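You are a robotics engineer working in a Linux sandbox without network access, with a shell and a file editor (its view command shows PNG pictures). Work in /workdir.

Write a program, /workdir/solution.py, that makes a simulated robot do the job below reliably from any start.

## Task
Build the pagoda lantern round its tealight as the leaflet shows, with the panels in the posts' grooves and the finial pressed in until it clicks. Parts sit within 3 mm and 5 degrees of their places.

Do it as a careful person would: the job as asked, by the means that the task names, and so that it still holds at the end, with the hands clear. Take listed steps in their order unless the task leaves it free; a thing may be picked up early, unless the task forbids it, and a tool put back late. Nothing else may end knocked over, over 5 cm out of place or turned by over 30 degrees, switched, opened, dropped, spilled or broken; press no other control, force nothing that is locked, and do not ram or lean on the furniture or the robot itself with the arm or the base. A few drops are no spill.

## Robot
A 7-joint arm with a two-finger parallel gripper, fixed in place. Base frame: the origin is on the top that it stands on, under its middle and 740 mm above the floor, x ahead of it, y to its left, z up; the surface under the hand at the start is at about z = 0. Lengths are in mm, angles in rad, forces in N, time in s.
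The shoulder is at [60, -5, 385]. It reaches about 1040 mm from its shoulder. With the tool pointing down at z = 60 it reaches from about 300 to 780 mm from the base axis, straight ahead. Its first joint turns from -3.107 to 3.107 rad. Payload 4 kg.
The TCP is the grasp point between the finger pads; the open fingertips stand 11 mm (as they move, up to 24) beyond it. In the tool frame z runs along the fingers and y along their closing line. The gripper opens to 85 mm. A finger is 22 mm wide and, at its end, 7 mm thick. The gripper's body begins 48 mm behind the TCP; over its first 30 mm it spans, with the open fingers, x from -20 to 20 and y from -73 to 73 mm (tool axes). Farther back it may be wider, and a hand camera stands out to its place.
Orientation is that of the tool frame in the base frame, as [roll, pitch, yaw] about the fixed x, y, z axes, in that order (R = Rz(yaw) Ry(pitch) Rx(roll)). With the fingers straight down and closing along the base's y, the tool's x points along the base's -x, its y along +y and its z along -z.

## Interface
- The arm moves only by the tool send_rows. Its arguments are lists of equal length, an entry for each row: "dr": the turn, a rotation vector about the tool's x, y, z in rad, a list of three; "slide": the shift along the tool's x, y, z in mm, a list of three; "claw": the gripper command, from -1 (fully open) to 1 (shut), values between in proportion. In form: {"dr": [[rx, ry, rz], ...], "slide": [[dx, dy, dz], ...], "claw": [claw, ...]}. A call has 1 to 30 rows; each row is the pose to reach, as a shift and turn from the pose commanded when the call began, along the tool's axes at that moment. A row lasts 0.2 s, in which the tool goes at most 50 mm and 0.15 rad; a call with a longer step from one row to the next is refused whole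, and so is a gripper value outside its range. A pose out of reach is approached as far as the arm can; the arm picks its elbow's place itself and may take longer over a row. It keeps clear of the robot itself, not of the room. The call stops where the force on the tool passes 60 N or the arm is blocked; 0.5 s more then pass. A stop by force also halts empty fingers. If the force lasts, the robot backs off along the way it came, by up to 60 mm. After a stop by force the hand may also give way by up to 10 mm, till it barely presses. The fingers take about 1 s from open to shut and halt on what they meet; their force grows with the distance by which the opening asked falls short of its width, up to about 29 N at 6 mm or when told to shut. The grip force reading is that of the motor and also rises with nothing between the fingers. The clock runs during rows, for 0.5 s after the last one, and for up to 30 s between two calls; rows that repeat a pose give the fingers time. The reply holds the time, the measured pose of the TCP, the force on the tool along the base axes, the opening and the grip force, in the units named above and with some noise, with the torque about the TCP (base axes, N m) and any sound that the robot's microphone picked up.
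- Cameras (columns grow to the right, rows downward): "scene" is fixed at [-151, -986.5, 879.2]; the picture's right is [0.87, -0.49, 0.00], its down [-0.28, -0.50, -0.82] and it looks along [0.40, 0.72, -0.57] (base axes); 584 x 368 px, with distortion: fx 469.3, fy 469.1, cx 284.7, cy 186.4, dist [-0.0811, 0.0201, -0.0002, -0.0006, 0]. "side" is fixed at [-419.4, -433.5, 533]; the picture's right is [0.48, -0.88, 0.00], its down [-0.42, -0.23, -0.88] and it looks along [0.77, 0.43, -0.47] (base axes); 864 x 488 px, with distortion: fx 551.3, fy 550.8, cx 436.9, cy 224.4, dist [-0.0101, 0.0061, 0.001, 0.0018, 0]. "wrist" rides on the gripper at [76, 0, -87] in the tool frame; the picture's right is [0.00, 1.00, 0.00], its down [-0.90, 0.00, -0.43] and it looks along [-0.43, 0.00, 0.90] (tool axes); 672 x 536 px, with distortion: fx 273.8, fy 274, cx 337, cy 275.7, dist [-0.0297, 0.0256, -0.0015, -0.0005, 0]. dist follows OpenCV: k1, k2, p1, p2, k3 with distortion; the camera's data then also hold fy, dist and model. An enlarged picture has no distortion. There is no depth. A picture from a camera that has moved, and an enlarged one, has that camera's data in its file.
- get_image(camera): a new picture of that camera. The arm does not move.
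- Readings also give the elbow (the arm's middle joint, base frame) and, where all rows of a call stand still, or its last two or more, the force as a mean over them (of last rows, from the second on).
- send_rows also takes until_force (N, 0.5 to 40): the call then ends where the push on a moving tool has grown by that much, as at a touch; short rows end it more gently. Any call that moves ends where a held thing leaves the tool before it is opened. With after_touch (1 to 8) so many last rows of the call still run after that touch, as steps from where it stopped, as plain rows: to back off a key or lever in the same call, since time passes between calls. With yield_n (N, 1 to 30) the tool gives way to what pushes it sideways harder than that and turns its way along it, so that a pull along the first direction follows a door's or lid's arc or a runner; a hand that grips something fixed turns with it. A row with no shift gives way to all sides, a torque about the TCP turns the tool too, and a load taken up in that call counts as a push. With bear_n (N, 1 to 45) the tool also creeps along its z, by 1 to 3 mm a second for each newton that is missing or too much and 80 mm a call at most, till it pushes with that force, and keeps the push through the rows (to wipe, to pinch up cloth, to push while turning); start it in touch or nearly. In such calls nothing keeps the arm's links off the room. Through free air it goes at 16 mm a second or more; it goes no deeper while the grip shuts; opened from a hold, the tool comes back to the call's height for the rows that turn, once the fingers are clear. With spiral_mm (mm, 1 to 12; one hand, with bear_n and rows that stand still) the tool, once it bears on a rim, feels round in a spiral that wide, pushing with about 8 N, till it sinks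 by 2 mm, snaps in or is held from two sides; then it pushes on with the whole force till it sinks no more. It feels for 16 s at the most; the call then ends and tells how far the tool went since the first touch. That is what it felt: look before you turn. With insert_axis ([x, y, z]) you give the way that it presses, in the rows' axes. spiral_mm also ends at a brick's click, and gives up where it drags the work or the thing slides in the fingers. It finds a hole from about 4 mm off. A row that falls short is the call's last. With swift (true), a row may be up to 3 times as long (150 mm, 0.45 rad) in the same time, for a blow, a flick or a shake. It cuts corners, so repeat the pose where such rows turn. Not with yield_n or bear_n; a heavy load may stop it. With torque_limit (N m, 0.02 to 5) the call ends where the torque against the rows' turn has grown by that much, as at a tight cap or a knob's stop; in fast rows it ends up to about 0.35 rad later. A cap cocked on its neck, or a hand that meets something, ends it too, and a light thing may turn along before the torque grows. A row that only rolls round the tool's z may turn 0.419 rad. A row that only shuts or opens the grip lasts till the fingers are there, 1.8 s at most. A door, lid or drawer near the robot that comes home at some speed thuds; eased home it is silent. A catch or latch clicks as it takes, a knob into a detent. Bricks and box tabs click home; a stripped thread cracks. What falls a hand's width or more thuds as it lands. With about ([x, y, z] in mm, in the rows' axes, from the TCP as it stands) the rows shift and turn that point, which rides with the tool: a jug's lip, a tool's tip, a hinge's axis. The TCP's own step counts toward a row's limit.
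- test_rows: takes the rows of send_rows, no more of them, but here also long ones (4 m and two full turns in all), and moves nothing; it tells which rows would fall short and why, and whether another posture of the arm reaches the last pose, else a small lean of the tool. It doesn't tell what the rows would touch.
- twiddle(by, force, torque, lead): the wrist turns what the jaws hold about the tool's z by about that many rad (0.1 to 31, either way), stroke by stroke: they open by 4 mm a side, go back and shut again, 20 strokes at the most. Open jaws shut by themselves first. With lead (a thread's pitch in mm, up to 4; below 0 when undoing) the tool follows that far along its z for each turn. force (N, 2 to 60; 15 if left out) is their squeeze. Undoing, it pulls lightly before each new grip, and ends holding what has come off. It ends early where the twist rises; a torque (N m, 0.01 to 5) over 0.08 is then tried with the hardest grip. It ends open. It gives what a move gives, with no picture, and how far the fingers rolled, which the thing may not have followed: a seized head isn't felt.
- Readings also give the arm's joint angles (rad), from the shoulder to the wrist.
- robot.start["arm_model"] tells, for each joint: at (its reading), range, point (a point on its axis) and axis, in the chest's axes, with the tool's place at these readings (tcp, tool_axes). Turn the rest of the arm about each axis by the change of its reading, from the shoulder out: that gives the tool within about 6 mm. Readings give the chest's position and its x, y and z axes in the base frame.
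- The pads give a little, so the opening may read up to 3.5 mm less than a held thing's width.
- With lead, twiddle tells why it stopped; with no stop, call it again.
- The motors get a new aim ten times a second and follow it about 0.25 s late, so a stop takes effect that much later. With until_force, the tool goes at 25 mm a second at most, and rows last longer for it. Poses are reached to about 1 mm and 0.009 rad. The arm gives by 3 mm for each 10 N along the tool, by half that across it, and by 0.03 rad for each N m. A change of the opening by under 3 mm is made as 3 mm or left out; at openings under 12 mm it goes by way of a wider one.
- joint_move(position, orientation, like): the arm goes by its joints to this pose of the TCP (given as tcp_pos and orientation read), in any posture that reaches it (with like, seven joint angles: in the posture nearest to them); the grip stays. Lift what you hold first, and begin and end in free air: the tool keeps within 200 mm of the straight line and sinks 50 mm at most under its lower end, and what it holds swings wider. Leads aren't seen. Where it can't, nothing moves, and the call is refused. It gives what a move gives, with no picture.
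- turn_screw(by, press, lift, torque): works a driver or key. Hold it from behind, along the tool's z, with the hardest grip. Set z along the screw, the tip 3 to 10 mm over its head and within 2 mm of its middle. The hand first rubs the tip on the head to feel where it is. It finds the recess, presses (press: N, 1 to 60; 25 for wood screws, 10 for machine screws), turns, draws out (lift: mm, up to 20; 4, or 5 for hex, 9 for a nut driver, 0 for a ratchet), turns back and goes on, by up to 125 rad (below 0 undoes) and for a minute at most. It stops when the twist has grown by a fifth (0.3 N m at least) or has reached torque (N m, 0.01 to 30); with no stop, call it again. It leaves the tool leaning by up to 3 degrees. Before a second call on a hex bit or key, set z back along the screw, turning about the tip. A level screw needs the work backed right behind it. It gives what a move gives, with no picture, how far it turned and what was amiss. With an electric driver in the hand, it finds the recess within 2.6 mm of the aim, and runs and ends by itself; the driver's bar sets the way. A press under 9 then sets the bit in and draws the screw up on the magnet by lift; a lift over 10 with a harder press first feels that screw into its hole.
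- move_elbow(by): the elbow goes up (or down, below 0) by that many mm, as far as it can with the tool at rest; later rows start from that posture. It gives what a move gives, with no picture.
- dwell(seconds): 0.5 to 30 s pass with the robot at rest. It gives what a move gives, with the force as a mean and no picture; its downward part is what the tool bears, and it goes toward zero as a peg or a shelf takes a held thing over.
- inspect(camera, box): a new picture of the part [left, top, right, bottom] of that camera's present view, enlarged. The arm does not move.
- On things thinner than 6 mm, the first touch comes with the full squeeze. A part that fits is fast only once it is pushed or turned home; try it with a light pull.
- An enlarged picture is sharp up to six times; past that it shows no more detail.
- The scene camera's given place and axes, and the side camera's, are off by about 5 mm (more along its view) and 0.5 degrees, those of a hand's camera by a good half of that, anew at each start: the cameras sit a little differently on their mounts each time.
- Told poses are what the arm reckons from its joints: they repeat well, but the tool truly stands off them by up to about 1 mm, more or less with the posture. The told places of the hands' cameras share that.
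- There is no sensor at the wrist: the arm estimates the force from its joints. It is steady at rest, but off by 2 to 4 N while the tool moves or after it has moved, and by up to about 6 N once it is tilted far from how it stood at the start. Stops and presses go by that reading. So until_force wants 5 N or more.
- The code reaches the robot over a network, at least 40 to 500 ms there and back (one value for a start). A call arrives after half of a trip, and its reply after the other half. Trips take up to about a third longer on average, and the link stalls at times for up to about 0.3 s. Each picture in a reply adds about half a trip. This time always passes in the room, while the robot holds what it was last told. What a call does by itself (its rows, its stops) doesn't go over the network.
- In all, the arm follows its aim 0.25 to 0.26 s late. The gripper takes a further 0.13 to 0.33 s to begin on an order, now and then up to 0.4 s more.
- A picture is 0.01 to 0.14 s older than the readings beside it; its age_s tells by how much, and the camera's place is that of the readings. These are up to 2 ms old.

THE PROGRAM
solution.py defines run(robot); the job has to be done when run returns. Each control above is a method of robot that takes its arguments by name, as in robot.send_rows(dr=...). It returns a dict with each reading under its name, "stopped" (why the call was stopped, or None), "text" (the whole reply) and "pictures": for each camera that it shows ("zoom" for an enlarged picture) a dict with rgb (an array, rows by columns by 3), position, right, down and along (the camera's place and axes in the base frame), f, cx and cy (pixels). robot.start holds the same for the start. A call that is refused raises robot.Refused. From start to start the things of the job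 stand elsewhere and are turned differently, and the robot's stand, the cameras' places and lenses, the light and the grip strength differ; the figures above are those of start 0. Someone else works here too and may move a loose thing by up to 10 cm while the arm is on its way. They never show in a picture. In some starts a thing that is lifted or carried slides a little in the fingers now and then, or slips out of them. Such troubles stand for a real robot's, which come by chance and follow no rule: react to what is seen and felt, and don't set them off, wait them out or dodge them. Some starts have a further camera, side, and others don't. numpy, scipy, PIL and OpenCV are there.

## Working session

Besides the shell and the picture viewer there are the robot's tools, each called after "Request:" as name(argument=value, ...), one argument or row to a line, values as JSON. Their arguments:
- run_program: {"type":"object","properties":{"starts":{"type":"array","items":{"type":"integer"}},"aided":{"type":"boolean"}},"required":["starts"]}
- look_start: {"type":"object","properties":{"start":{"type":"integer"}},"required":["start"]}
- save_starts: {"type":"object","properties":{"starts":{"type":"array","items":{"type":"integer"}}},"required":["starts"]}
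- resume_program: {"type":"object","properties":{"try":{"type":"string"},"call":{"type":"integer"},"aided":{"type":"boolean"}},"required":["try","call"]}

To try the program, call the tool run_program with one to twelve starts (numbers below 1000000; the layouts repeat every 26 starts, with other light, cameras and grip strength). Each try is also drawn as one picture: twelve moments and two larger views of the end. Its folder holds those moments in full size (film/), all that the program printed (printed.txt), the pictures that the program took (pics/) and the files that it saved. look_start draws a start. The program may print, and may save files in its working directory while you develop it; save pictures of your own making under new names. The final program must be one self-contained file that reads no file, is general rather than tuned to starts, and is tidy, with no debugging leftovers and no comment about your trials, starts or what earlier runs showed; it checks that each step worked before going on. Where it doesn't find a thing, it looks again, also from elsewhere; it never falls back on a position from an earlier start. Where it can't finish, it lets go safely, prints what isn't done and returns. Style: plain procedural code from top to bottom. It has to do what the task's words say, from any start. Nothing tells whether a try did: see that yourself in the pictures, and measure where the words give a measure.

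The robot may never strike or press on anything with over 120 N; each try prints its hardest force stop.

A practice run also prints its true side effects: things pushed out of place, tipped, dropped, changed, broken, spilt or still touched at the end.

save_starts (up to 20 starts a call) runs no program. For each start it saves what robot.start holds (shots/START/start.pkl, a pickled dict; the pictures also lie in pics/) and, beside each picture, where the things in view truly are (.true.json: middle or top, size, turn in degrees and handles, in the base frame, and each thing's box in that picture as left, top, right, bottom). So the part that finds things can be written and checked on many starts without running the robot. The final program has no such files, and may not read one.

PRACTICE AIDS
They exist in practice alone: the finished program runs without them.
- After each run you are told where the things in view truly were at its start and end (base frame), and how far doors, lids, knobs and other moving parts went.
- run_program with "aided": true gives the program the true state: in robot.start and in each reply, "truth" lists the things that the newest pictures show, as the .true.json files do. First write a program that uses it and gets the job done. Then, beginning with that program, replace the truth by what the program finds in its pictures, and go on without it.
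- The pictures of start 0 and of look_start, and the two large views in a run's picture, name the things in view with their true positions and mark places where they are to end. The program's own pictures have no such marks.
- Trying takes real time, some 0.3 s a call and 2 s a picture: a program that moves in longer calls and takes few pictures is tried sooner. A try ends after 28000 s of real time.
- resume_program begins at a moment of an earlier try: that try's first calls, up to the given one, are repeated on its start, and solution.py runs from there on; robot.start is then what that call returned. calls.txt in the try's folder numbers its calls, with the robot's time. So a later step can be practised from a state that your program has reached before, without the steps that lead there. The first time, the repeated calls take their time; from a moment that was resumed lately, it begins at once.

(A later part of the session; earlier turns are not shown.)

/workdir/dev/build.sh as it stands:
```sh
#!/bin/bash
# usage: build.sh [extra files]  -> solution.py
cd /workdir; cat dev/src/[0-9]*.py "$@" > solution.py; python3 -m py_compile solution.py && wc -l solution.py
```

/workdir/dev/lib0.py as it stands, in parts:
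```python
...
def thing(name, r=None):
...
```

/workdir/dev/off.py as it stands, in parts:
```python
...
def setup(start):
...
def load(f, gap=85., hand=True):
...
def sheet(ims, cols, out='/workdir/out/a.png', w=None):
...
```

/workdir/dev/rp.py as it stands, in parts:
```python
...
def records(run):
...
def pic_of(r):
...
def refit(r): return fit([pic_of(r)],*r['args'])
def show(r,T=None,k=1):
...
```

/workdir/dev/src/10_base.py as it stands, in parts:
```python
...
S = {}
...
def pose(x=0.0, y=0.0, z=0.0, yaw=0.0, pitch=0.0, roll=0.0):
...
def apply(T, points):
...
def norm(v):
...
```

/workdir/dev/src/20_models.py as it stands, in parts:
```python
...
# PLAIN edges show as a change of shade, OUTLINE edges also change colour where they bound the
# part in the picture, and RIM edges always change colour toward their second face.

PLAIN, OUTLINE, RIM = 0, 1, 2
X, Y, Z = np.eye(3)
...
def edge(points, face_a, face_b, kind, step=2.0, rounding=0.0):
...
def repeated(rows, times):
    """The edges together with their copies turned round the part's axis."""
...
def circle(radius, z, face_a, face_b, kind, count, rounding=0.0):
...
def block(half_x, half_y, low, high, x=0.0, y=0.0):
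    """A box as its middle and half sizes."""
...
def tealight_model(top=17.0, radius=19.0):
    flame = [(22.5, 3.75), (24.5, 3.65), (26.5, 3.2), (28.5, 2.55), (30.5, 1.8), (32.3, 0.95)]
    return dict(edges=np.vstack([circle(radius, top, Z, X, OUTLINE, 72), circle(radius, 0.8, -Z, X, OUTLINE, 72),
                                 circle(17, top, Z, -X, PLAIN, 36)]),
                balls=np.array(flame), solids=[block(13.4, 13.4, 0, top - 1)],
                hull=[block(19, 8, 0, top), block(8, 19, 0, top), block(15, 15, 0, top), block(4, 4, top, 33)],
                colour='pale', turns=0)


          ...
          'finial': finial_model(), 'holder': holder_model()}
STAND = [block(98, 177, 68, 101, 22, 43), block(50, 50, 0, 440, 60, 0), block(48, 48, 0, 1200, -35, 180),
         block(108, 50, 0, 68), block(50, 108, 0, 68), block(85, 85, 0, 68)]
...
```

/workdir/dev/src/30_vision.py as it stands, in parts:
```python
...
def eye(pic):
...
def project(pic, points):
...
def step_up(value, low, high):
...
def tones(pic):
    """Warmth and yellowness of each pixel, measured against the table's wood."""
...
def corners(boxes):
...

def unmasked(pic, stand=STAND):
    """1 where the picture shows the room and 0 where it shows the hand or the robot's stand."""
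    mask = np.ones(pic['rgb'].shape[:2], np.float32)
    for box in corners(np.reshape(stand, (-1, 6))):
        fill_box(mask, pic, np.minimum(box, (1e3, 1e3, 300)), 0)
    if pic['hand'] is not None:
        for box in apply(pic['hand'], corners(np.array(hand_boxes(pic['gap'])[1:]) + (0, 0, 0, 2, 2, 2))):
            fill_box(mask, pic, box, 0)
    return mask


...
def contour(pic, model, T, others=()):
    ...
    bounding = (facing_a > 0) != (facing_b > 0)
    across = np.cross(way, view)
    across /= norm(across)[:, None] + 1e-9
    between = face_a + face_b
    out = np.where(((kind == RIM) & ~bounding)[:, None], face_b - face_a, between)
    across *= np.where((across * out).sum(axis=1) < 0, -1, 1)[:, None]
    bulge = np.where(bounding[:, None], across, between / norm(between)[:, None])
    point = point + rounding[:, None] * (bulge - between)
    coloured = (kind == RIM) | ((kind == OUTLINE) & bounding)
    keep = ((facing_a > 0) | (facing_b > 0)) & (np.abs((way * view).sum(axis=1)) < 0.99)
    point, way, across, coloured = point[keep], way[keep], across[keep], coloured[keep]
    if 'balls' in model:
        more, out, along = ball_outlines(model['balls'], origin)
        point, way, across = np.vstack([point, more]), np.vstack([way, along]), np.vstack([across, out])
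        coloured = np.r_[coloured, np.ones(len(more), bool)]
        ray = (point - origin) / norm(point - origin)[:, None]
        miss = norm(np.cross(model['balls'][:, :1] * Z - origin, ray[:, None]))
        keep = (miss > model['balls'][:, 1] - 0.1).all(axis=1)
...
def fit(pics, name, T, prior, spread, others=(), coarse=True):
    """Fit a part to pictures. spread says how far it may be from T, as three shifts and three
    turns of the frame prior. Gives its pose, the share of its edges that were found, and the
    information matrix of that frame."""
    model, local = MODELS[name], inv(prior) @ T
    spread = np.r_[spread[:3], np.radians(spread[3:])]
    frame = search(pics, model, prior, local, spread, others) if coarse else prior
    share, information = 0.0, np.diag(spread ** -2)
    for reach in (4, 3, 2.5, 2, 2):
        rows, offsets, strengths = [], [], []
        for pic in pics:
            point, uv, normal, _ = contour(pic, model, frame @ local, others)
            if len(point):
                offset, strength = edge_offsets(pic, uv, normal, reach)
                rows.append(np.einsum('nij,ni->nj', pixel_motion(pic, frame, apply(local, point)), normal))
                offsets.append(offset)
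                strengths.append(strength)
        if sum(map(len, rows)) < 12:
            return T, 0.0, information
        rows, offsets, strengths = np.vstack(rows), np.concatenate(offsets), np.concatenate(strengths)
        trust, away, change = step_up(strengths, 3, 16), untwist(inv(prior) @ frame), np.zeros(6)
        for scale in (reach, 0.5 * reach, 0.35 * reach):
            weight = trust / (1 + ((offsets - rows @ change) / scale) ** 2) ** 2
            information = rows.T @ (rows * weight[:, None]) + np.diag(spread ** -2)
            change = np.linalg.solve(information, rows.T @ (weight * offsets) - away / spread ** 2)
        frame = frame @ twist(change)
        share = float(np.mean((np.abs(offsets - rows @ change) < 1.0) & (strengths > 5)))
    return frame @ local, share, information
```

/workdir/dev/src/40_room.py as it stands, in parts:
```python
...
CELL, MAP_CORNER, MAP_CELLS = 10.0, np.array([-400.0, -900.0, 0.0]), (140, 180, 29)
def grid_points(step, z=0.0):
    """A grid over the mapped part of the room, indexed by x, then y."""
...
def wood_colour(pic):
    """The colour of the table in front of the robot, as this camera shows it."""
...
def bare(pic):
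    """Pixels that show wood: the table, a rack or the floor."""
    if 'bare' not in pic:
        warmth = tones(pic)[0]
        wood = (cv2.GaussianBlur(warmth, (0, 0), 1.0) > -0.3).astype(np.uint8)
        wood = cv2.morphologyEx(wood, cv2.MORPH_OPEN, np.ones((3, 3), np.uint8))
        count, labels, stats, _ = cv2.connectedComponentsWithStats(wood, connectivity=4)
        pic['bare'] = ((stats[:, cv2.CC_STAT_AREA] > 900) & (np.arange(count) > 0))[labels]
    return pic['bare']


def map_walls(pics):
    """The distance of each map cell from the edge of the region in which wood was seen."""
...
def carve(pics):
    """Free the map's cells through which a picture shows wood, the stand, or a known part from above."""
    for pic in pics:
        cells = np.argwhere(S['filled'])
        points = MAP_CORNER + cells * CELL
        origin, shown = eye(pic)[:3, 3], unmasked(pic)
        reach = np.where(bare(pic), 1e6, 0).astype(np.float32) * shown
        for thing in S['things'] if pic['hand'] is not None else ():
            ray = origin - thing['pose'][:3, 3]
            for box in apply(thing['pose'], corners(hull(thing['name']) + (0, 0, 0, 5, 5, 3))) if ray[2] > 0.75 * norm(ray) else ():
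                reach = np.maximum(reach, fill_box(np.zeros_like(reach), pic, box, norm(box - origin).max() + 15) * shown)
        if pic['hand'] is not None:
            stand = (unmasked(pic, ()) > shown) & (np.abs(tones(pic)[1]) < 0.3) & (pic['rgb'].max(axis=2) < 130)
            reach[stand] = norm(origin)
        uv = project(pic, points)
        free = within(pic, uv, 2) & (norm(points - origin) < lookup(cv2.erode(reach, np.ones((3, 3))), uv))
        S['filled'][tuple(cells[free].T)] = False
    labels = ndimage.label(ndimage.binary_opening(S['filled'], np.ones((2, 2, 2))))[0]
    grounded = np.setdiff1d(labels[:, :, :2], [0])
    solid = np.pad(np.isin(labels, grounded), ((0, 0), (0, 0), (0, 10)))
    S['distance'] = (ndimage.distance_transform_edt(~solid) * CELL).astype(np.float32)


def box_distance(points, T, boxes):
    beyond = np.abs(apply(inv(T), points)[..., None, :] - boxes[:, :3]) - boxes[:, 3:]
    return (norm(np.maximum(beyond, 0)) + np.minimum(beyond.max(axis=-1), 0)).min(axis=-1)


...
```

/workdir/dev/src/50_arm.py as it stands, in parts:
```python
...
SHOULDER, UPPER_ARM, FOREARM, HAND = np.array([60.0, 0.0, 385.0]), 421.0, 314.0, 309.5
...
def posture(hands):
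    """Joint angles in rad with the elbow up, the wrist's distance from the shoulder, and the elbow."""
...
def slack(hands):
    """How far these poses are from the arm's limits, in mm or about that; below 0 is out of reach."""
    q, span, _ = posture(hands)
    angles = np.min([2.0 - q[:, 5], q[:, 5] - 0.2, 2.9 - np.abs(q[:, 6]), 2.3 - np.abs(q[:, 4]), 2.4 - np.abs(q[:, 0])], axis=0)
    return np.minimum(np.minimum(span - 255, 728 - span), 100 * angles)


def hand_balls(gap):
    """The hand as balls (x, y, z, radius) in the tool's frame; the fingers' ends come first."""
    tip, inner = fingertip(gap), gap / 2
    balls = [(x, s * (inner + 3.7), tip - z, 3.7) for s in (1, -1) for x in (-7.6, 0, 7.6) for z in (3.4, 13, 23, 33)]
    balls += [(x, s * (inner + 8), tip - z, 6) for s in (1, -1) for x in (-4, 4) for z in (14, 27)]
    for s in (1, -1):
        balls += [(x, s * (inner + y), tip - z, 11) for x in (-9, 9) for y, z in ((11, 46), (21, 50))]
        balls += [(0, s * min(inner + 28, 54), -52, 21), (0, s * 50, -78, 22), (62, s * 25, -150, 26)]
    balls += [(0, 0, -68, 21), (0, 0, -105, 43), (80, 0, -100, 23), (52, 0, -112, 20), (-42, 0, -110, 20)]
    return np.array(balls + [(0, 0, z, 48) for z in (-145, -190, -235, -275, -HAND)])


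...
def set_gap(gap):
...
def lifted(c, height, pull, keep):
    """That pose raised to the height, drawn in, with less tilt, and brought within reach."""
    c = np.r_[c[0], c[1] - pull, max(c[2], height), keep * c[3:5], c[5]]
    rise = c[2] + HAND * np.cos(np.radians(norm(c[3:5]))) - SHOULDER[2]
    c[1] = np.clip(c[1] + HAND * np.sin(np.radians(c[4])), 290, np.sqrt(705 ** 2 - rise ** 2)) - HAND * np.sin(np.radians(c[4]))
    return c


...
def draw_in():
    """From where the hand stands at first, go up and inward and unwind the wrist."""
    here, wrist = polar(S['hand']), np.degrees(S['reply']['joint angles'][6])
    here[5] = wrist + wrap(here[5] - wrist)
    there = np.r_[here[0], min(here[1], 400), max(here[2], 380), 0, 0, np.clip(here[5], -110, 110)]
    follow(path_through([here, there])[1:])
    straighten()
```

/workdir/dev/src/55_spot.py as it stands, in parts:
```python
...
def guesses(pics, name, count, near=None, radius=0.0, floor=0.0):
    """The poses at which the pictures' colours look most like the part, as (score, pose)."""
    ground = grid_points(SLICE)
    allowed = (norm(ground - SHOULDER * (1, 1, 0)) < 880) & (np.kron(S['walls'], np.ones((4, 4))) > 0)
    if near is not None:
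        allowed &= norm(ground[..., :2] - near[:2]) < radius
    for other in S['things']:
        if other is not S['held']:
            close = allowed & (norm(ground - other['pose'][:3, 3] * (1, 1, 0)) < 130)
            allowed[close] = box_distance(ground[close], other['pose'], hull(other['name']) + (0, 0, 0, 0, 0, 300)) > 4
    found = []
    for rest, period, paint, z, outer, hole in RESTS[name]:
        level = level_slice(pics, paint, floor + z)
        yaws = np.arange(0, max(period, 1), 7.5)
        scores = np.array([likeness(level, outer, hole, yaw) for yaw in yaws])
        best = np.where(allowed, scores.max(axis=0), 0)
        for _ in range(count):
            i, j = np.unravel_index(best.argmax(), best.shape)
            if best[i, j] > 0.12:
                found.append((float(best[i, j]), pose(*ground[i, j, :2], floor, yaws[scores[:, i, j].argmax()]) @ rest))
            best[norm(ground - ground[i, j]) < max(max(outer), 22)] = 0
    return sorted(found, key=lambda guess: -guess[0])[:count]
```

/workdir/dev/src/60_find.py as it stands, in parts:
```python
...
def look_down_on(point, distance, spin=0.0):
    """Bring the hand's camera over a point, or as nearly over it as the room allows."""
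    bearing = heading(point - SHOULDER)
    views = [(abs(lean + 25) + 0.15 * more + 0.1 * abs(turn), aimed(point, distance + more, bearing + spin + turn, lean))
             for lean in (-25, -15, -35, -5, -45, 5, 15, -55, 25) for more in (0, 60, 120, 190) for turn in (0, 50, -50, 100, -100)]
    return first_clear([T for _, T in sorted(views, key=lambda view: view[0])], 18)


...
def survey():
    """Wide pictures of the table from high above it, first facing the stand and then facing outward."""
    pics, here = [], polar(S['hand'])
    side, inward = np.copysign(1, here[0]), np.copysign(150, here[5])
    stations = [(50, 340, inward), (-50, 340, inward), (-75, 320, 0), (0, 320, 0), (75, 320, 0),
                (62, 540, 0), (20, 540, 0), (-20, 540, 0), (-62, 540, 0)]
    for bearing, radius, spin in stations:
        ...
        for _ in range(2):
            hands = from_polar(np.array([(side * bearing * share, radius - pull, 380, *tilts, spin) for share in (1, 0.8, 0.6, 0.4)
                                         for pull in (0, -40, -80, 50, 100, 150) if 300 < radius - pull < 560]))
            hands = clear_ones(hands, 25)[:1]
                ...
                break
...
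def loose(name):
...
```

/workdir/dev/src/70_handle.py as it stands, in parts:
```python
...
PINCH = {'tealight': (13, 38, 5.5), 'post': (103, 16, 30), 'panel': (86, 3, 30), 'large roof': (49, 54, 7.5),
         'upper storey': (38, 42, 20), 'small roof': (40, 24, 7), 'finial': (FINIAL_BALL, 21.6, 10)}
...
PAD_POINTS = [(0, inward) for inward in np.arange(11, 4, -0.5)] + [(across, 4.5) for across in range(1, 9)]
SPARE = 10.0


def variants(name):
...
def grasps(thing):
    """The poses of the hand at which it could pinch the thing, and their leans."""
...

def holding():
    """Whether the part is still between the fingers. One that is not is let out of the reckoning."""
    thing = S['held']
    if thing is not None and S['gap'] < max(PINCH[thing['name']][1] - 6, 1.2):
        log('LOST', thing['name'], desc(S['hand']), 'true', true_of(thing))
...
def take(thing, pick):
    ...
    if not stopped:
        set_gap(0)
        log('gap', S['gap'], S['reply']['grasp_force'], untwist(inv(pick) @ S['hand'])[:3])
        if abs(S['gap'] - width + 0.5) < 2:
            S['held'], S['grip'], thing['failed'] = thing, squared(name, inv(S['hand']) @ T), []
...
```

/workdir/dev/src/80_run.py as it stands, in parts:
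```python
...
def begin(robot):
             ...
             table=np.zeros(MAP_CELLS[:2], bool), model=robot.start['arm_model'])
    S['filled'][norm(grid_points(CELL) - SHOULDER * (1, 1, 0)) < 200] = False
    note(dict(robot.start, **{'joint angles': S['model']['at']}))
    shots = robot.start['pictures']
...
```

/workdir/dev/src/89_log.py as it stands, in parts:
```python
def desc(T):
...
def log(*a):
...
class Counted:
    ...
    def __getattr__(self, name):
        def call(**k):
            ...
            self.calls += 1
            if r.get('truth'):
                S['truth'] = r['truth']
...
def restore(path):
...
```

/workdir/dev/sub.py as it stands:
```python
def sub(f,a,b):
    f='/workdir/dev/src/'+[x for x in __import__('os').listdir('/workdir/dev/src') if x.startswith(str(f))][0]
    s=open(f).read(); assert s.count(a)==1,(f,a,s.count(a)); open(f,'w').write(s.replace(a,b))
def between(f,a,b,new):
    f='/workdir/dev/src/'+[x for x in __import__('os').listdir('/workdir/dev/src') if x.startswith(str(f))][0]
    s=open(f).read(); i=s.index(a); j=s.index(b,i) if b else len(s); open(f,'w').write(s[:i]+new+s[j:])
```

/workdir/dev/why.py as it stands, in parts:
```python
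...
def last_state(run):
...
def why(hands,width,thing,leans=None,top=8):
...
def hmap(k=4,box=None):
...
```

View /workdir/out/b.png

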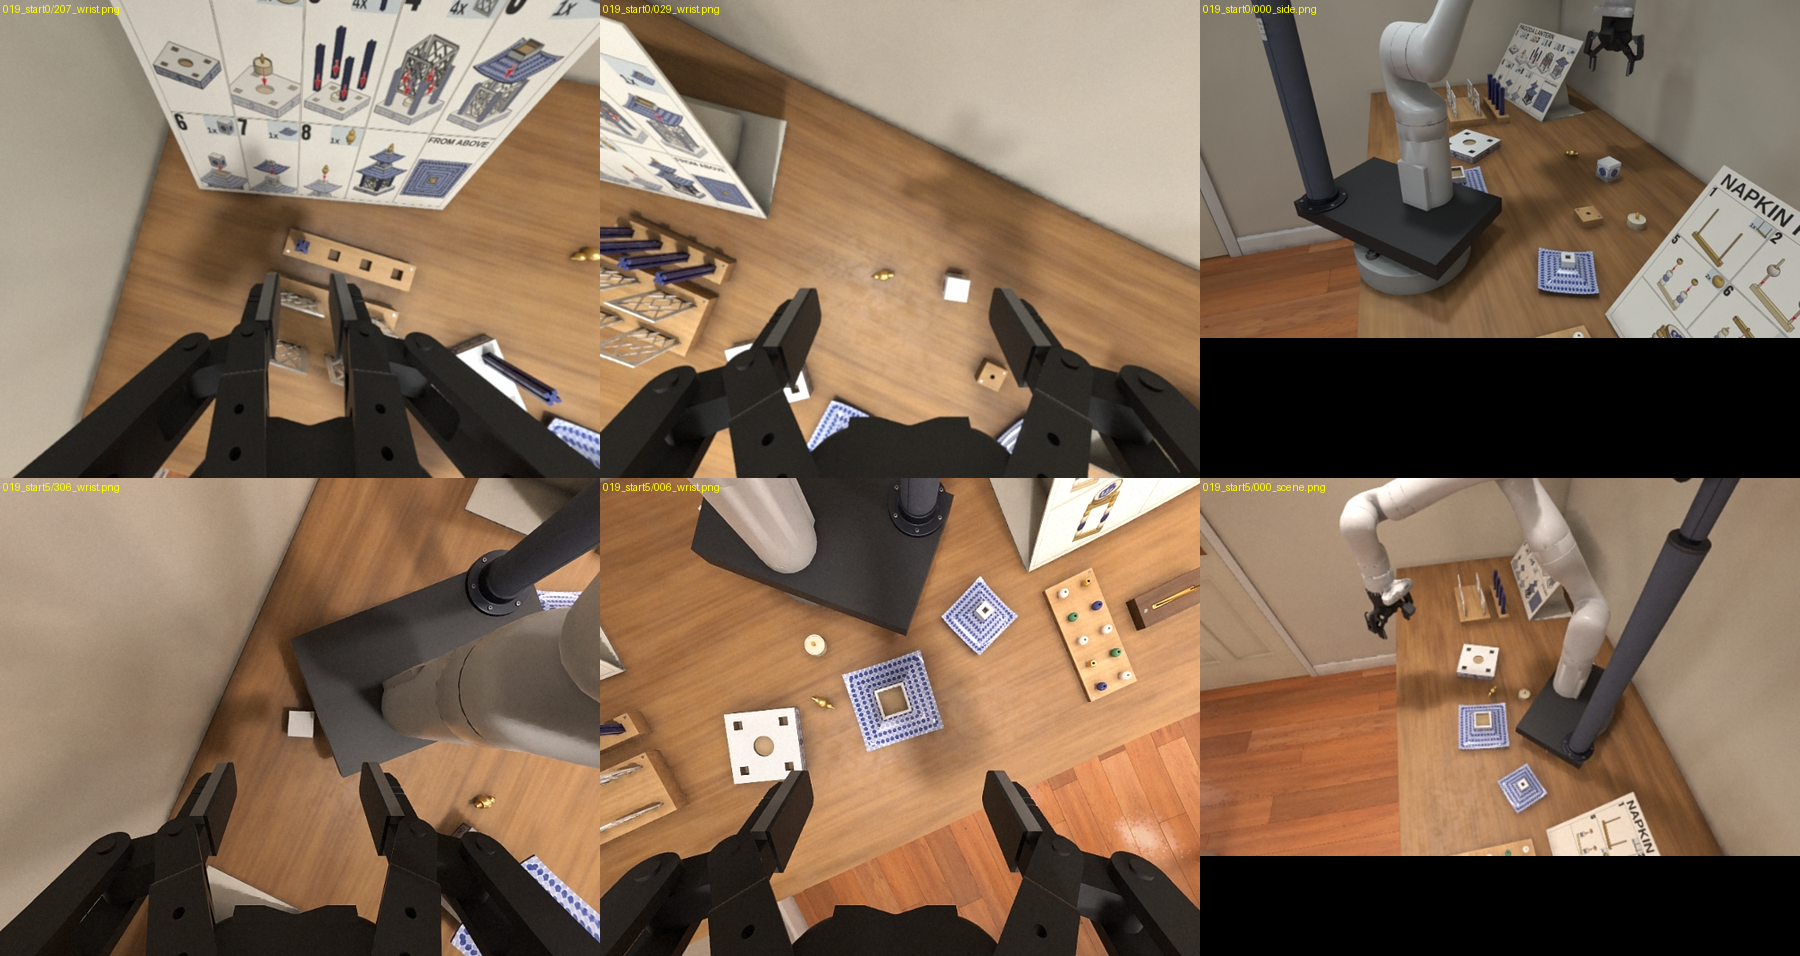

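```bash
cd /workdir; cat > /tmp/e.py <<'EOF'
exec(open('/workdir/dev/sub.py').read())
between(40,"    labels = ndimage.label(","def box_distance","""    S['filled'] = np.logical_and.accumulate(S['filled'], axis=2)
    solid = np.pad(ndimage.binary_opening(S['filled'], np.ones((2, 2, 2))), ((0, 0), (0, 0), (0, 10)))
    S['distance'] = (ndimage.distance_transform_edt(~solid) * CELL).astype(np.float32)


""")
sub(40,'''through which a picture shows wood, the stand, or a known part from above."""''','''through which a picture shows wood, the stand or a known part, and those above them."""''')
between(50,"    q, span, _ = posture(hands)\n    angles","def hand_balls","""    q, span, elbow = posture(hands)
    angles = np.min([2.0 - q[:, 5], q[:, 5] - 0.2, 2.9 - np.abs(q[:, 6]), 2.3 - np.abs(q[:, 4]), 2.1 - np.abs(q[:, 0]),
                     2 * (q[:, 1] - 0.08)], axis=0)
    upper_arm = SHOULDER + np.linspace(0.2, 1, 9)[:, None, None] * (elbow - SHOULDER)
    pole = norm(upper_arm[..., :2] - POLE[:2]).min(axis=0) - POLE[3] - 52
    return np.min([span - 255, 728 - span, 100 * angles, pole], axis=0)


""")
sub(20,"STAND = [block(98, 177, 68, 101, 22, 43), block(50, 50, 0, 440, 60, 0), block(48, 48, 0, 1200, -35, 180),",
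       "POLE = block(48, 48, 0, 1200, -35, 180)\nSTAND = [block(98, 177, 68, 101, 22, 43), block(50, 50, 0, 440, 60, 0), POLE,")
sub(50,"    c[1] = np.clip(c[1] + HAND * np.sin(np.radians(c[4])), 290, np.sqrt(705 ** 2 - rise ** 2)) - HAND * np.sin(np.radians(c[4]))",
"""    behind = HAND * np.sin(np.radians(c[4]))
    c[1] = np.clip(c[1] + behind, 290 + 75 * step_up(rise, 150, 330), np.sqrt(705 ** 2 - rise ** 2)) - behind""")
sub(50,"there = np.r_[here[0], min(here[1], 400), max","there = np.r_[here[0], 400, max")
sub(60,"(-75, 320, 0), (0, 320, 0), (75, 320, 0),","(-75, 470, 0), (0, 470, 0), (75, 470, 0),")
sub(60,"(62, 540, 0), (20, 540, 0), (-20, 540, 0), (-62, 540, 0)]","(50, 600, 0), (20, 600, 0), (-20, 600, 0), (-50, 600, 0)]")
sub(60,"if 300 < radius - pull < 560]","if 300 < radius - pull < 620]")
sub(60,"for turn in (0, 50, -50, 100, -100)]\n    return first_clear","for turn in (0, 50, -50, 100, -100, 150, -150)]\n    return first_clear")
sub(55,"""    allowed = (norm(ground - SHOULDER * (1, 1, 0)) < 880) & (np.kron(S['walls'], np.ones((4, 4))) > 0)
""","""    distance = norm(ground - SHOULDER * (1, 1, 0))
    allowed = (distance < 880) & (ground[..., 0] - SHOULDER[0] > -0.5 * distance) & (np.kron(S['walls'], np.ones((4, 4))) > 0)
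    allowed &= (np.abs(ground[..., :2] - STAND[0][:2]) > STAND[0][3:5]).any(axis=2)
""")
# smooth edges, tolerance
sub(20,"""# part in the picture, and RIM edges always change colour toward their second face.

PLAIN, OUTLINE, RIM = 0, 1, 2""","""# part in the picture, RIM edges always change colour toward their second face, and SMOOTH
# edges show only where they bound the part.

PLAIN, OUTLINE, RIM, SMOOTH = range(4)""")
sub(20,"""    return dict(edges=np.vstack([circle(radius, top, Z, X, OUTLINE, 72), circle(radius, 0.8, -Z, X, OUTLINE, 72),
                                 circle(17, top, Z, -X, PLAIN, 36)]),""","""    side = edge([(radius, 0, 1.5), (radius, 0, top - 1)], *[pose(yaw=a)[:3, 0] for a in (-3.75, 3.75)], SMOOTH, 1.5)
    return dict(edges=np.vstack([circle(radius, top, Z, X, OUTLINE, 72), circle(radius, 0.8, -Z, X, OUTLINE, 72),
                                 circle(17, top, Z, -X, PLAIN, 36), repeated([side], 48)]),""")
sub(30,"""    coloured = (kind == RIM) | ((kind == OUTLINE) & bounding)
    keep = ((facing_a > 0) | (facing_b > 0)) & (np.abs((way * view).sum(axis=1)) < 0.99)""","""    coloured = (kind == RIM) | ((kind != PLAIN) & bounding)
    keep = (bounding | ((facing_a > 0) & (kind != SMOOTH))) & (np.abs((way * view).sum(axis=1)) < 0.99)""")
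sub(30,"""        share = float(np.mean((np.abs(offsets - rows @ change) < 1.0) & (strengths > 5)))""",
"""        close = np.abs(offsets - rows @ change) < np.maximum(1.0, 0.25 * norm(rows[:, :3]))
        share = float(np.mean(close & (strengths > 5)))""")
# gentle tealight
sub(70,"SPARE = 10.0\n","SPARE = 10.0\nSOFT_GAP = {'tealight': 37.0}  # a thin cup that the full squeeze would dent\n")
sub(70,"    if thing is not None and S['gap'] < max(PINCH[thing['name']][1] - 6, 1.2):","    if thing is not None and not pinching(PINCH[thing['name']][1]):")
sub(70,"def holding():","""def pinching(width):
    return max(width - 4, 1.2) < S['gap'] < width + 2 and S['reply']['grasp_force'] > 4


def holding():""")
sub(70,"""        set_gap(0)
        log('gap', S['gap'],""","""        log('open', S['gap'])
        set_gap(SOFT_GAP.get(name, 0))
        log('gap', S['gap'],""")
sub(70,"        if abs(S['gap'] - width + 0.5) < 2:","        if pinching(width):")
sub(89,"            if r.get('truth'):","""            if 'joint angles' in r:
                print(self.calls, name, np.round(r['tcp_pos']), np.round(r['joint angles'], 2), r['finger_gap'], r['grasp_force'], file=open('joints.txt', 'a'))
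            if r.get('truth'):""")
EOF
python3 /tmp/e.py; cat > /tmp/t.py <<'EOF'
exec(open('/workdir/dev/why.py').read())
ims=[]
for run in ('019_start0','019_start3','019_start5'):
    last_state(run); ims.append(hmap(3.3))
    if run[-1]=='0': th=loose('post')[0]; h,l=grasps(th); why(h,16,th,l,4)
R=[r for r in records('019_start3') if r['name']=='tealight' and r['calls'] in (88,97,110)]
r=R[0]; T,sh,_=refit(r); print(sh); ims.append(show(r,T)[:462,40:634])
for r in (R[2],R[4]):
    best=max((fit([pic_of(r)],'tealight',pose(120,-452,19,a)@pose(-8,0,0,0,90),pose(120,-452,19,a),(3,3,.3,.2,.2,12)) for a in range(0,360,30)),key=lambda f:f[1]); print(desc(best[0]),best[1])
    im=show(r,best[0],3); c=(project(pic_of(r),apply(best[0],16*Z))*3).astype(int); ims.append(im[c[1]-231:c[1]+231,c[0]-297:c[0]+297])
sheet(ims,3)
EOF
python3 /tmp/t.py
```

```text
[  22.  767.  124.    6.  -15. -159.] 16 reach 23 fingers 40.0 body 14.8 nomap 40.0
[  22.  765.  123.    9.  -22. -159.] 24 reach 37 fingers 40.0 body 18.5 nomap 40.0
[  22.  764.  122.   12.  -30. -159.] 32 reach 25 fingers 40.0 body 22.4 nomap 40.0
[  22.  762.  121.   15.  -37. -158.] 40 reach 13 fingers 40.0 body 23.7 nomap 40.0
0.9040404040404041
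[ 122.81 -465.96   18.9  -175.82   89.98  -75.13] 0.7162162162162162
[ 123.   -465.81   18.86   11.2    89.99  111.92] 0.7152317880794702
```

View /workdir/out/a.png

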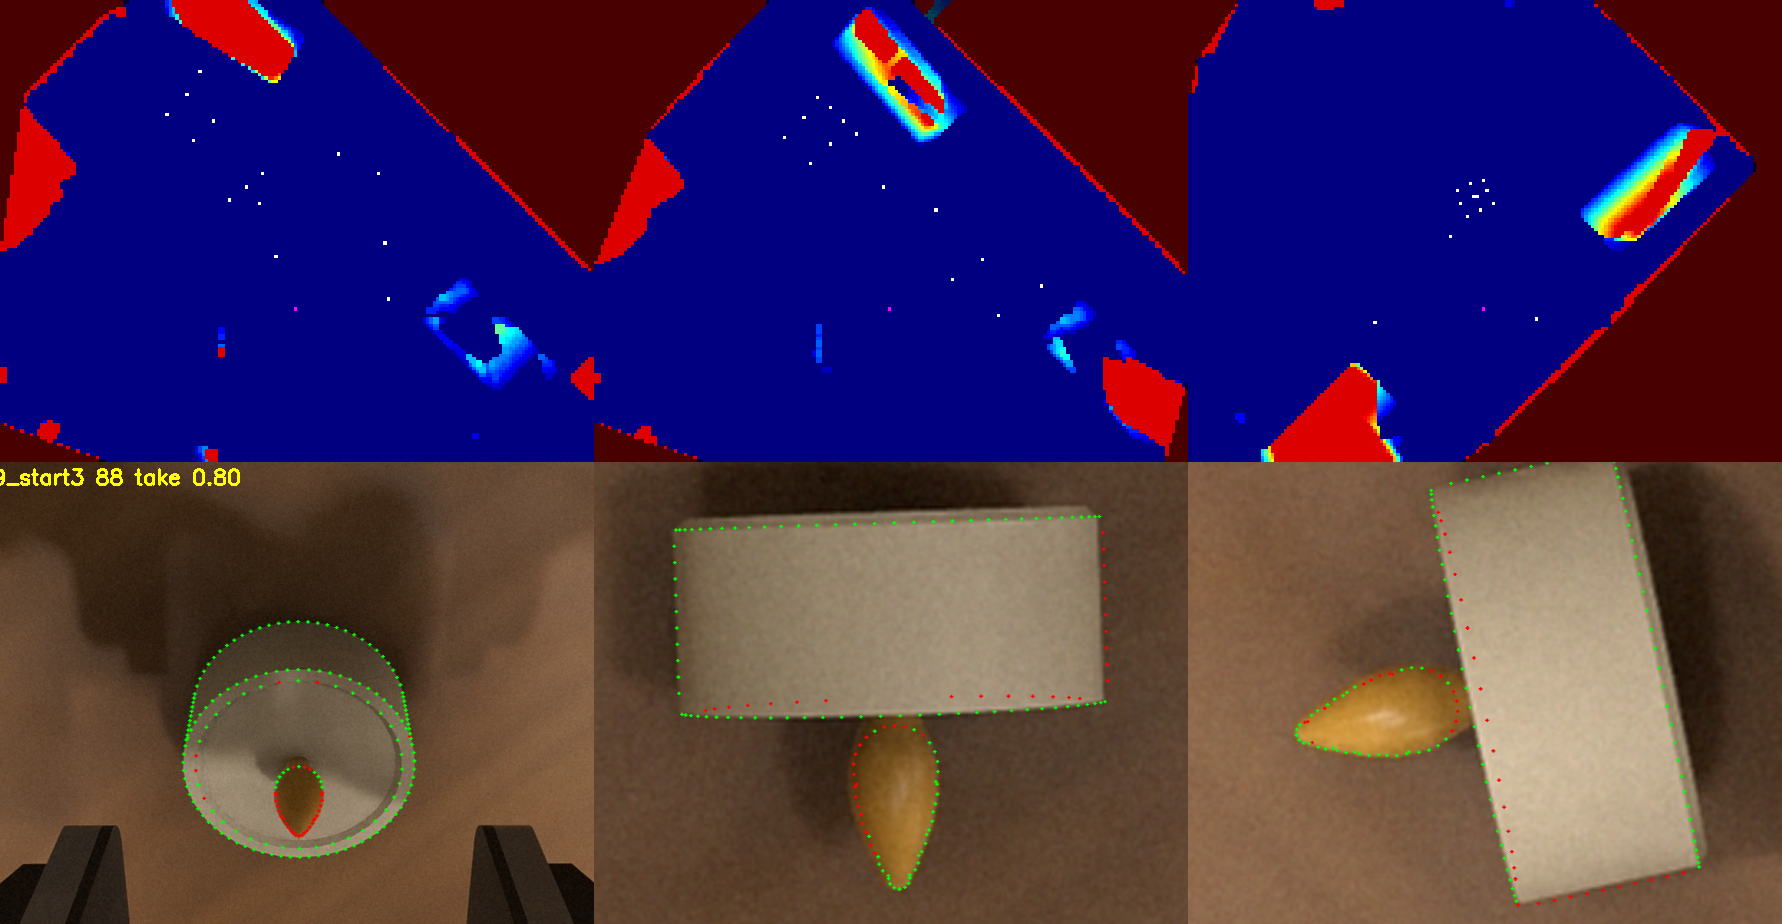

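```bash
cd /workdir; cat > /tmp/t.py <<'EOF'
exec(open('/workdir/dev/why.py').read())
ims=[]
for run,st,pt in (('019_start0',0,(-50,-520,100)),('019_start3',3,(-50,-580,100))):
    setup(st); last_state(run)
    fixed=[load(f[:-4],hand=False) for f in glob.glob('runs/%s/pics/000_s*.png'%run)]
    for p in fixed: p['wood']=wood_colour(p)
    pics=[load(f[:-4]) for f in sorted(glob.glob('runs/%s/pics/*_wrist.png'%run))[2:16]]
    res=[]
    for p in fixed+pics:
        S['filled']=np.ones(MAP_CELLS,bool); carve([p])
        c=((np.array(pt)-MAP_CORNER)/CELL).astype(int); res.append(1-S['filled'][c[0]-4:c[0]+5,c[1]-4:c[1]+5,c[2]].mean())
    print(np.array(res))
    for i in np.argsort(res)[::-1][:3]:
        p=(fixed+pics)[i]; im=p['rgb'].astype(np.uint8).copy(); im[bare(p)]=im[bare(p)]//2+(0,100,0)
        cv2.circle(im,tuple(project(p,np.array(pt,float)).astype(int)),6,(255,0,0),2); ims.append(im)
sheet(ims,3,w=600)
EOF
python3 /tmp/t.py
```

```text
[0.   0.   0.07 0.   0.   0.   0.19 0.25 0.   0.   0.   0.   0.   0.04 0.   0.04]
[0.   0.   0.   0.   0.33 0.   0.   0.   0.   0.   0.98 0.   0.   0.   0.   0.  ]
```

View /workdir/out/a.png

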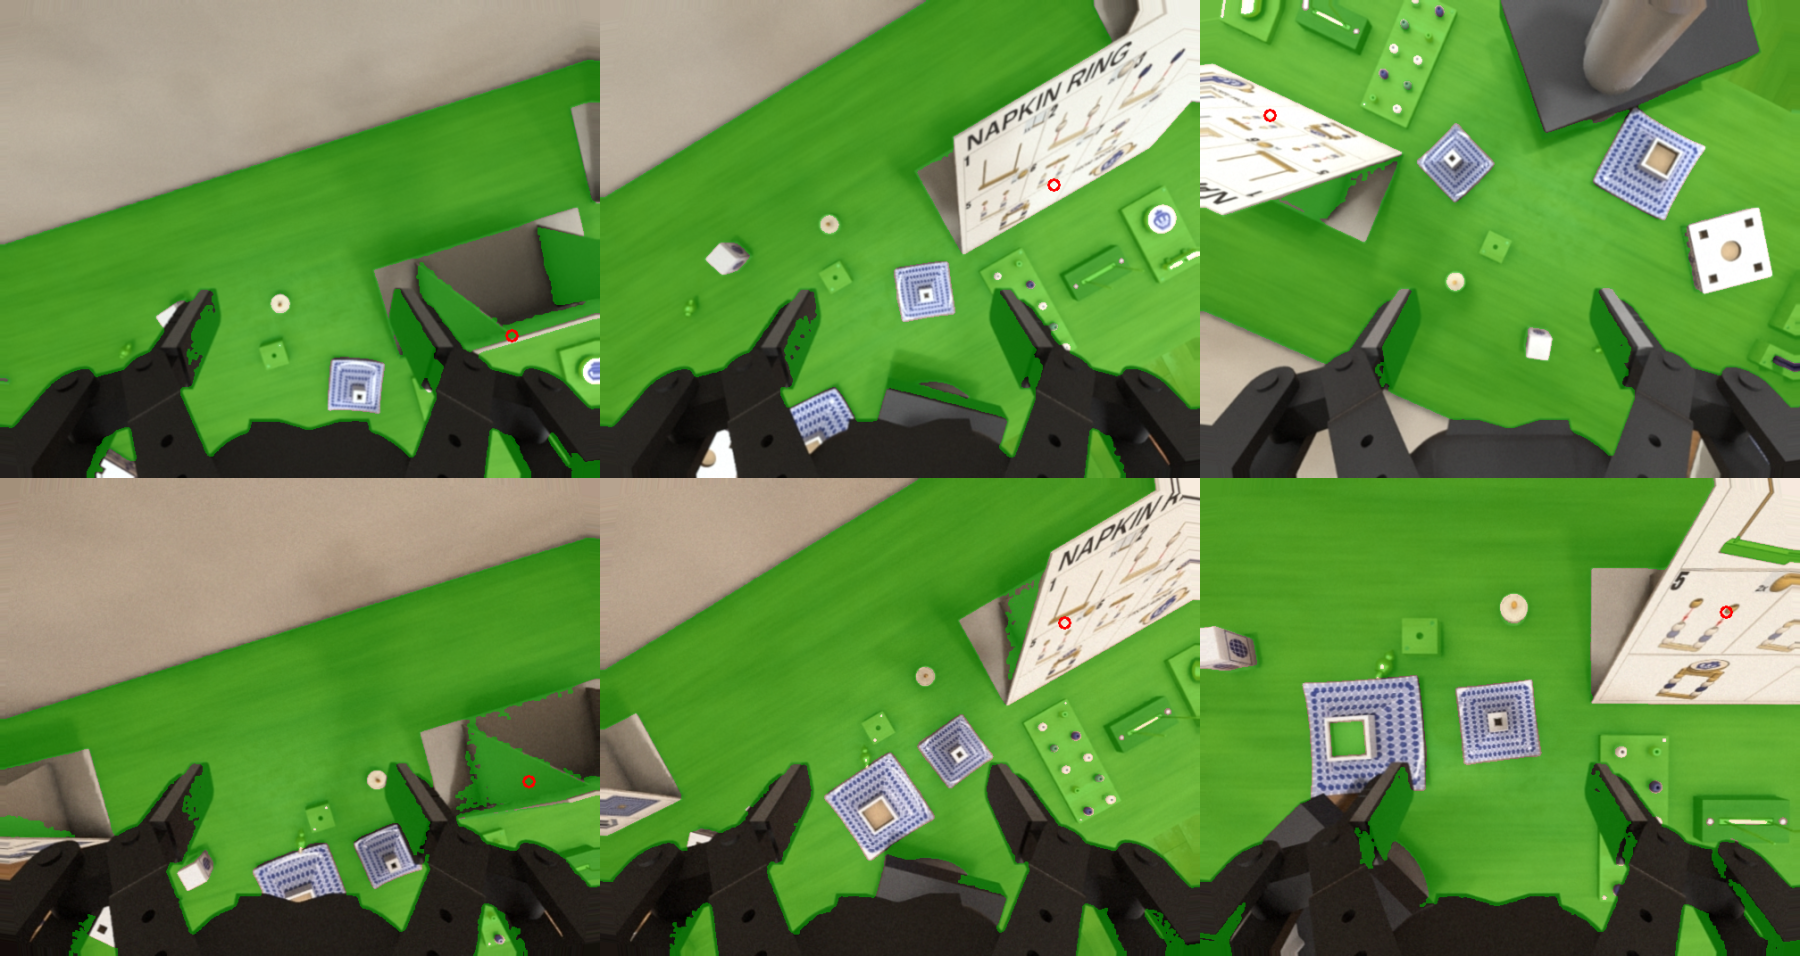

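```bash
cd /workdir; cat > /tmp/t.py <<'EOF'
exec(open('/workdir/dev/why.py').read())
ims=[]
for run,st,k in (('019_start0',0,5),('019_start3',3,8),('019_start2',2,8),('019_start1',1,8),('019_start4',4,7),('019_start5',5,8)):
    setup(st); last_state(run)
    p=load(sorted(glob.glob('runs/%s/pics/*_wrist.png'%run))[2+k][:-4])
    w,y=tones(p); g=p['rgb'].max(2); 
    a=cv2.applyColorMap(np.uint8(np.clip((w+0.6)/0.9,0,1)*255),cv2.COLORMAP_JET)[:,:,::-1]
    b=cv2.applyColorMap(np.uint8(np.clip((y+0.2)/0.4,0,1)*255),cv2.COLORMAP_JET)[:,:,::-1]
    ims+= [p['rgb'].astype(np.uint8)[:400],a[:400].copy(),b[:400].copy()]; print(S['wood'])
sheet(ims,6,w=320)
EOF
python3 /tmp/t.py
```

```text
(0.23399066925048828, 0.31413936614990234)
(0.3095128536224365, 0.3501768112182617)
(0.3193776607513428, 0.3929142951965332)
(0.27613115310668945, 0.40097904205322266)
(0.2817873954772949, 0.33750152587890625)
(0.34147071838378906, 0.43018245697021484)
```

View /workdir/out/a.png

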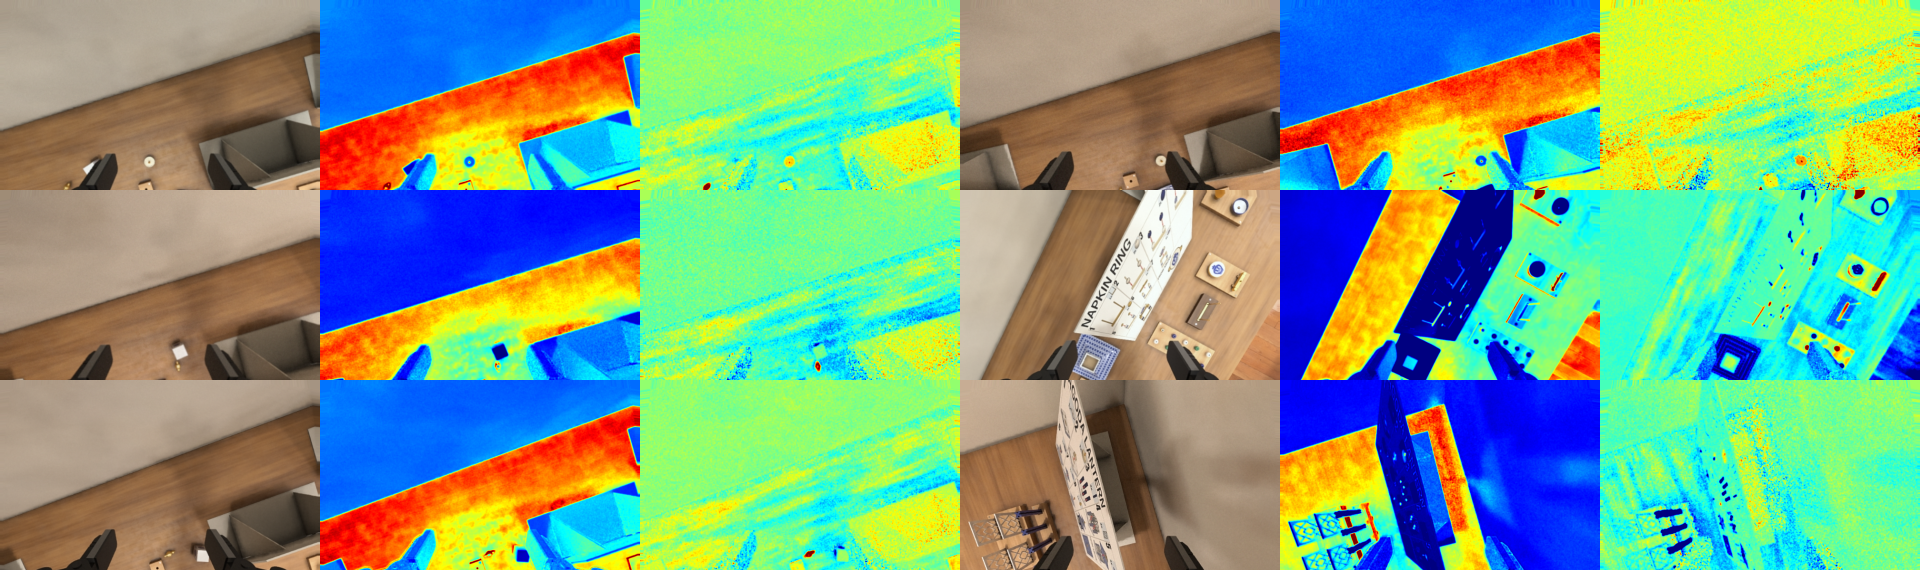

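```bash
cd /workdir; cat > /tmp/e.py <<'EOF'
exec(open('/workdir/dev/sub.py').read())
between(40,"        warmth = tones(pic)[0]\n        wood = (cv2","        wood = cv2.morphologyEx","""        glare = step_up(cv2.blur(np.float32(pic['rgb'][..., 0]), (5, 5)), 90, 150)
        wood = (cv2.GaussianBlur(tones(pic)[0], (0, 0), 1.0) > -0.12 - 0.14 * glare).astype(np.uint8)
""")
sub(40,"> 900) &","> 3500) &")
between(40,"        if pic['hand'] is not None:\n            stand =","        uv = project(pic, points)\n        free","")
sub(40,"shows wood, the stand or a known part,","shows wood or a known part,")
sub(30,"def unmasked(pic, stand=STAND):","def unmasked(pic):")
sub(30,"corners(np.reshape(stand, (-1, 6)))","corners(np.array(STAND))")
sub(80,"""    S['filled'][norm(grid_points(CELL) - SHOULDER * (1, 1, 0)) < 200] = False
""","""    S['filled'][box_distance(grid_points(CELL, 80), np.eye(4), np.array(STAND)) < 50] = False
""")
sub(20,"circle(17, top, Z, -X, PLAIN, 36)","circle(17, top, Z, Z, PLAIN, 36)")
EOF
python3 /tmp/e.py; cat > dev/maps.py <<'EOF'
exec(open('/workdir/dev/why.py').read())
ims=[]
for run in sys.argv[1:]:
    st=int(run.split('start')[1]); setup(st%26); restore(glob.glob('/workdir/runs/%s/state_1_*'%run)[0])
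    S['filled']=np.ones(MAP_CELLS,bool); S['table'][:]=False
    S['filled'][box_distance(grid_points(CELL, 80), np.eye(4), np.array(STAND)) < 50] = False
    fixed=[load(f[:-4],hand=False) for f in glob.glob('runs/%s/pics/000_s*.png'%run)]
    for p in fixed: p['wood']=wood_colour(p)
    pics=[load(f[:-4]) for f in sorted(glob.glob('runs/%s/pics/*_wrist.png'%run))[2:20]]
    map_walls(fixed+pics); carve(fixed+pics); im=hmap(2.5); cv2.putText(im,run,(3,14),0,0.5,(255,255,255)); ims.append(im)
sheet(ims,4)
EOF
python3 dev/maps.py 019_start{0,1,2,3,4,5} 018_start22 018_start25
```

```text
(no output)
```

View /workdir/out/a.png

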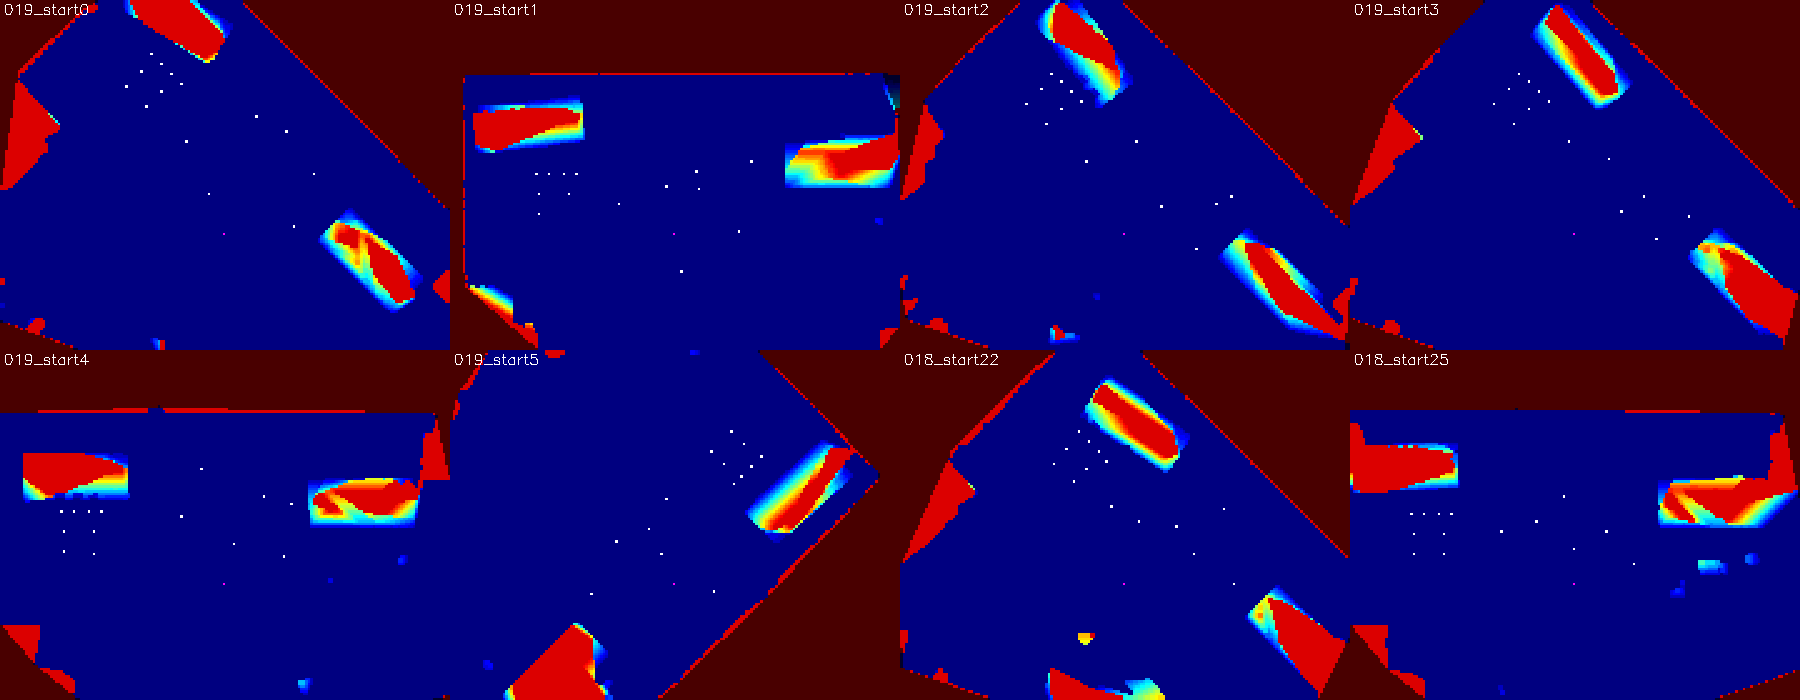

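```bash
cd /workdir; cat > /tmp/e.py <<'EOF'
exec(open('/workdir/dev/sub.py').read())
between(40,"    S['filled'] = np.logical_and.accumulate","    S['distance'] =","""    S['filled'] &= S['filled'][..., :1].copy()
    solid = ndimage.binary_opening(S['filled'], np.ones((2, 2, 2)))
    solid = np.pad(np.logical_or.accumulate(solid[..., ::-1], axis=2)[..., ::-1], ((0, 0), (0, 0), (0, 10)))
""")
sub(40,"a known part, and those above them.","a known part, and all over bare table.")
EOF
python3 /tmp/e.py; python3 dev/maps.py 019_start{0,1,2,3,4,5} 018_start22 018_start25; dev/build.sh
```

```text
1733 solution.py
```

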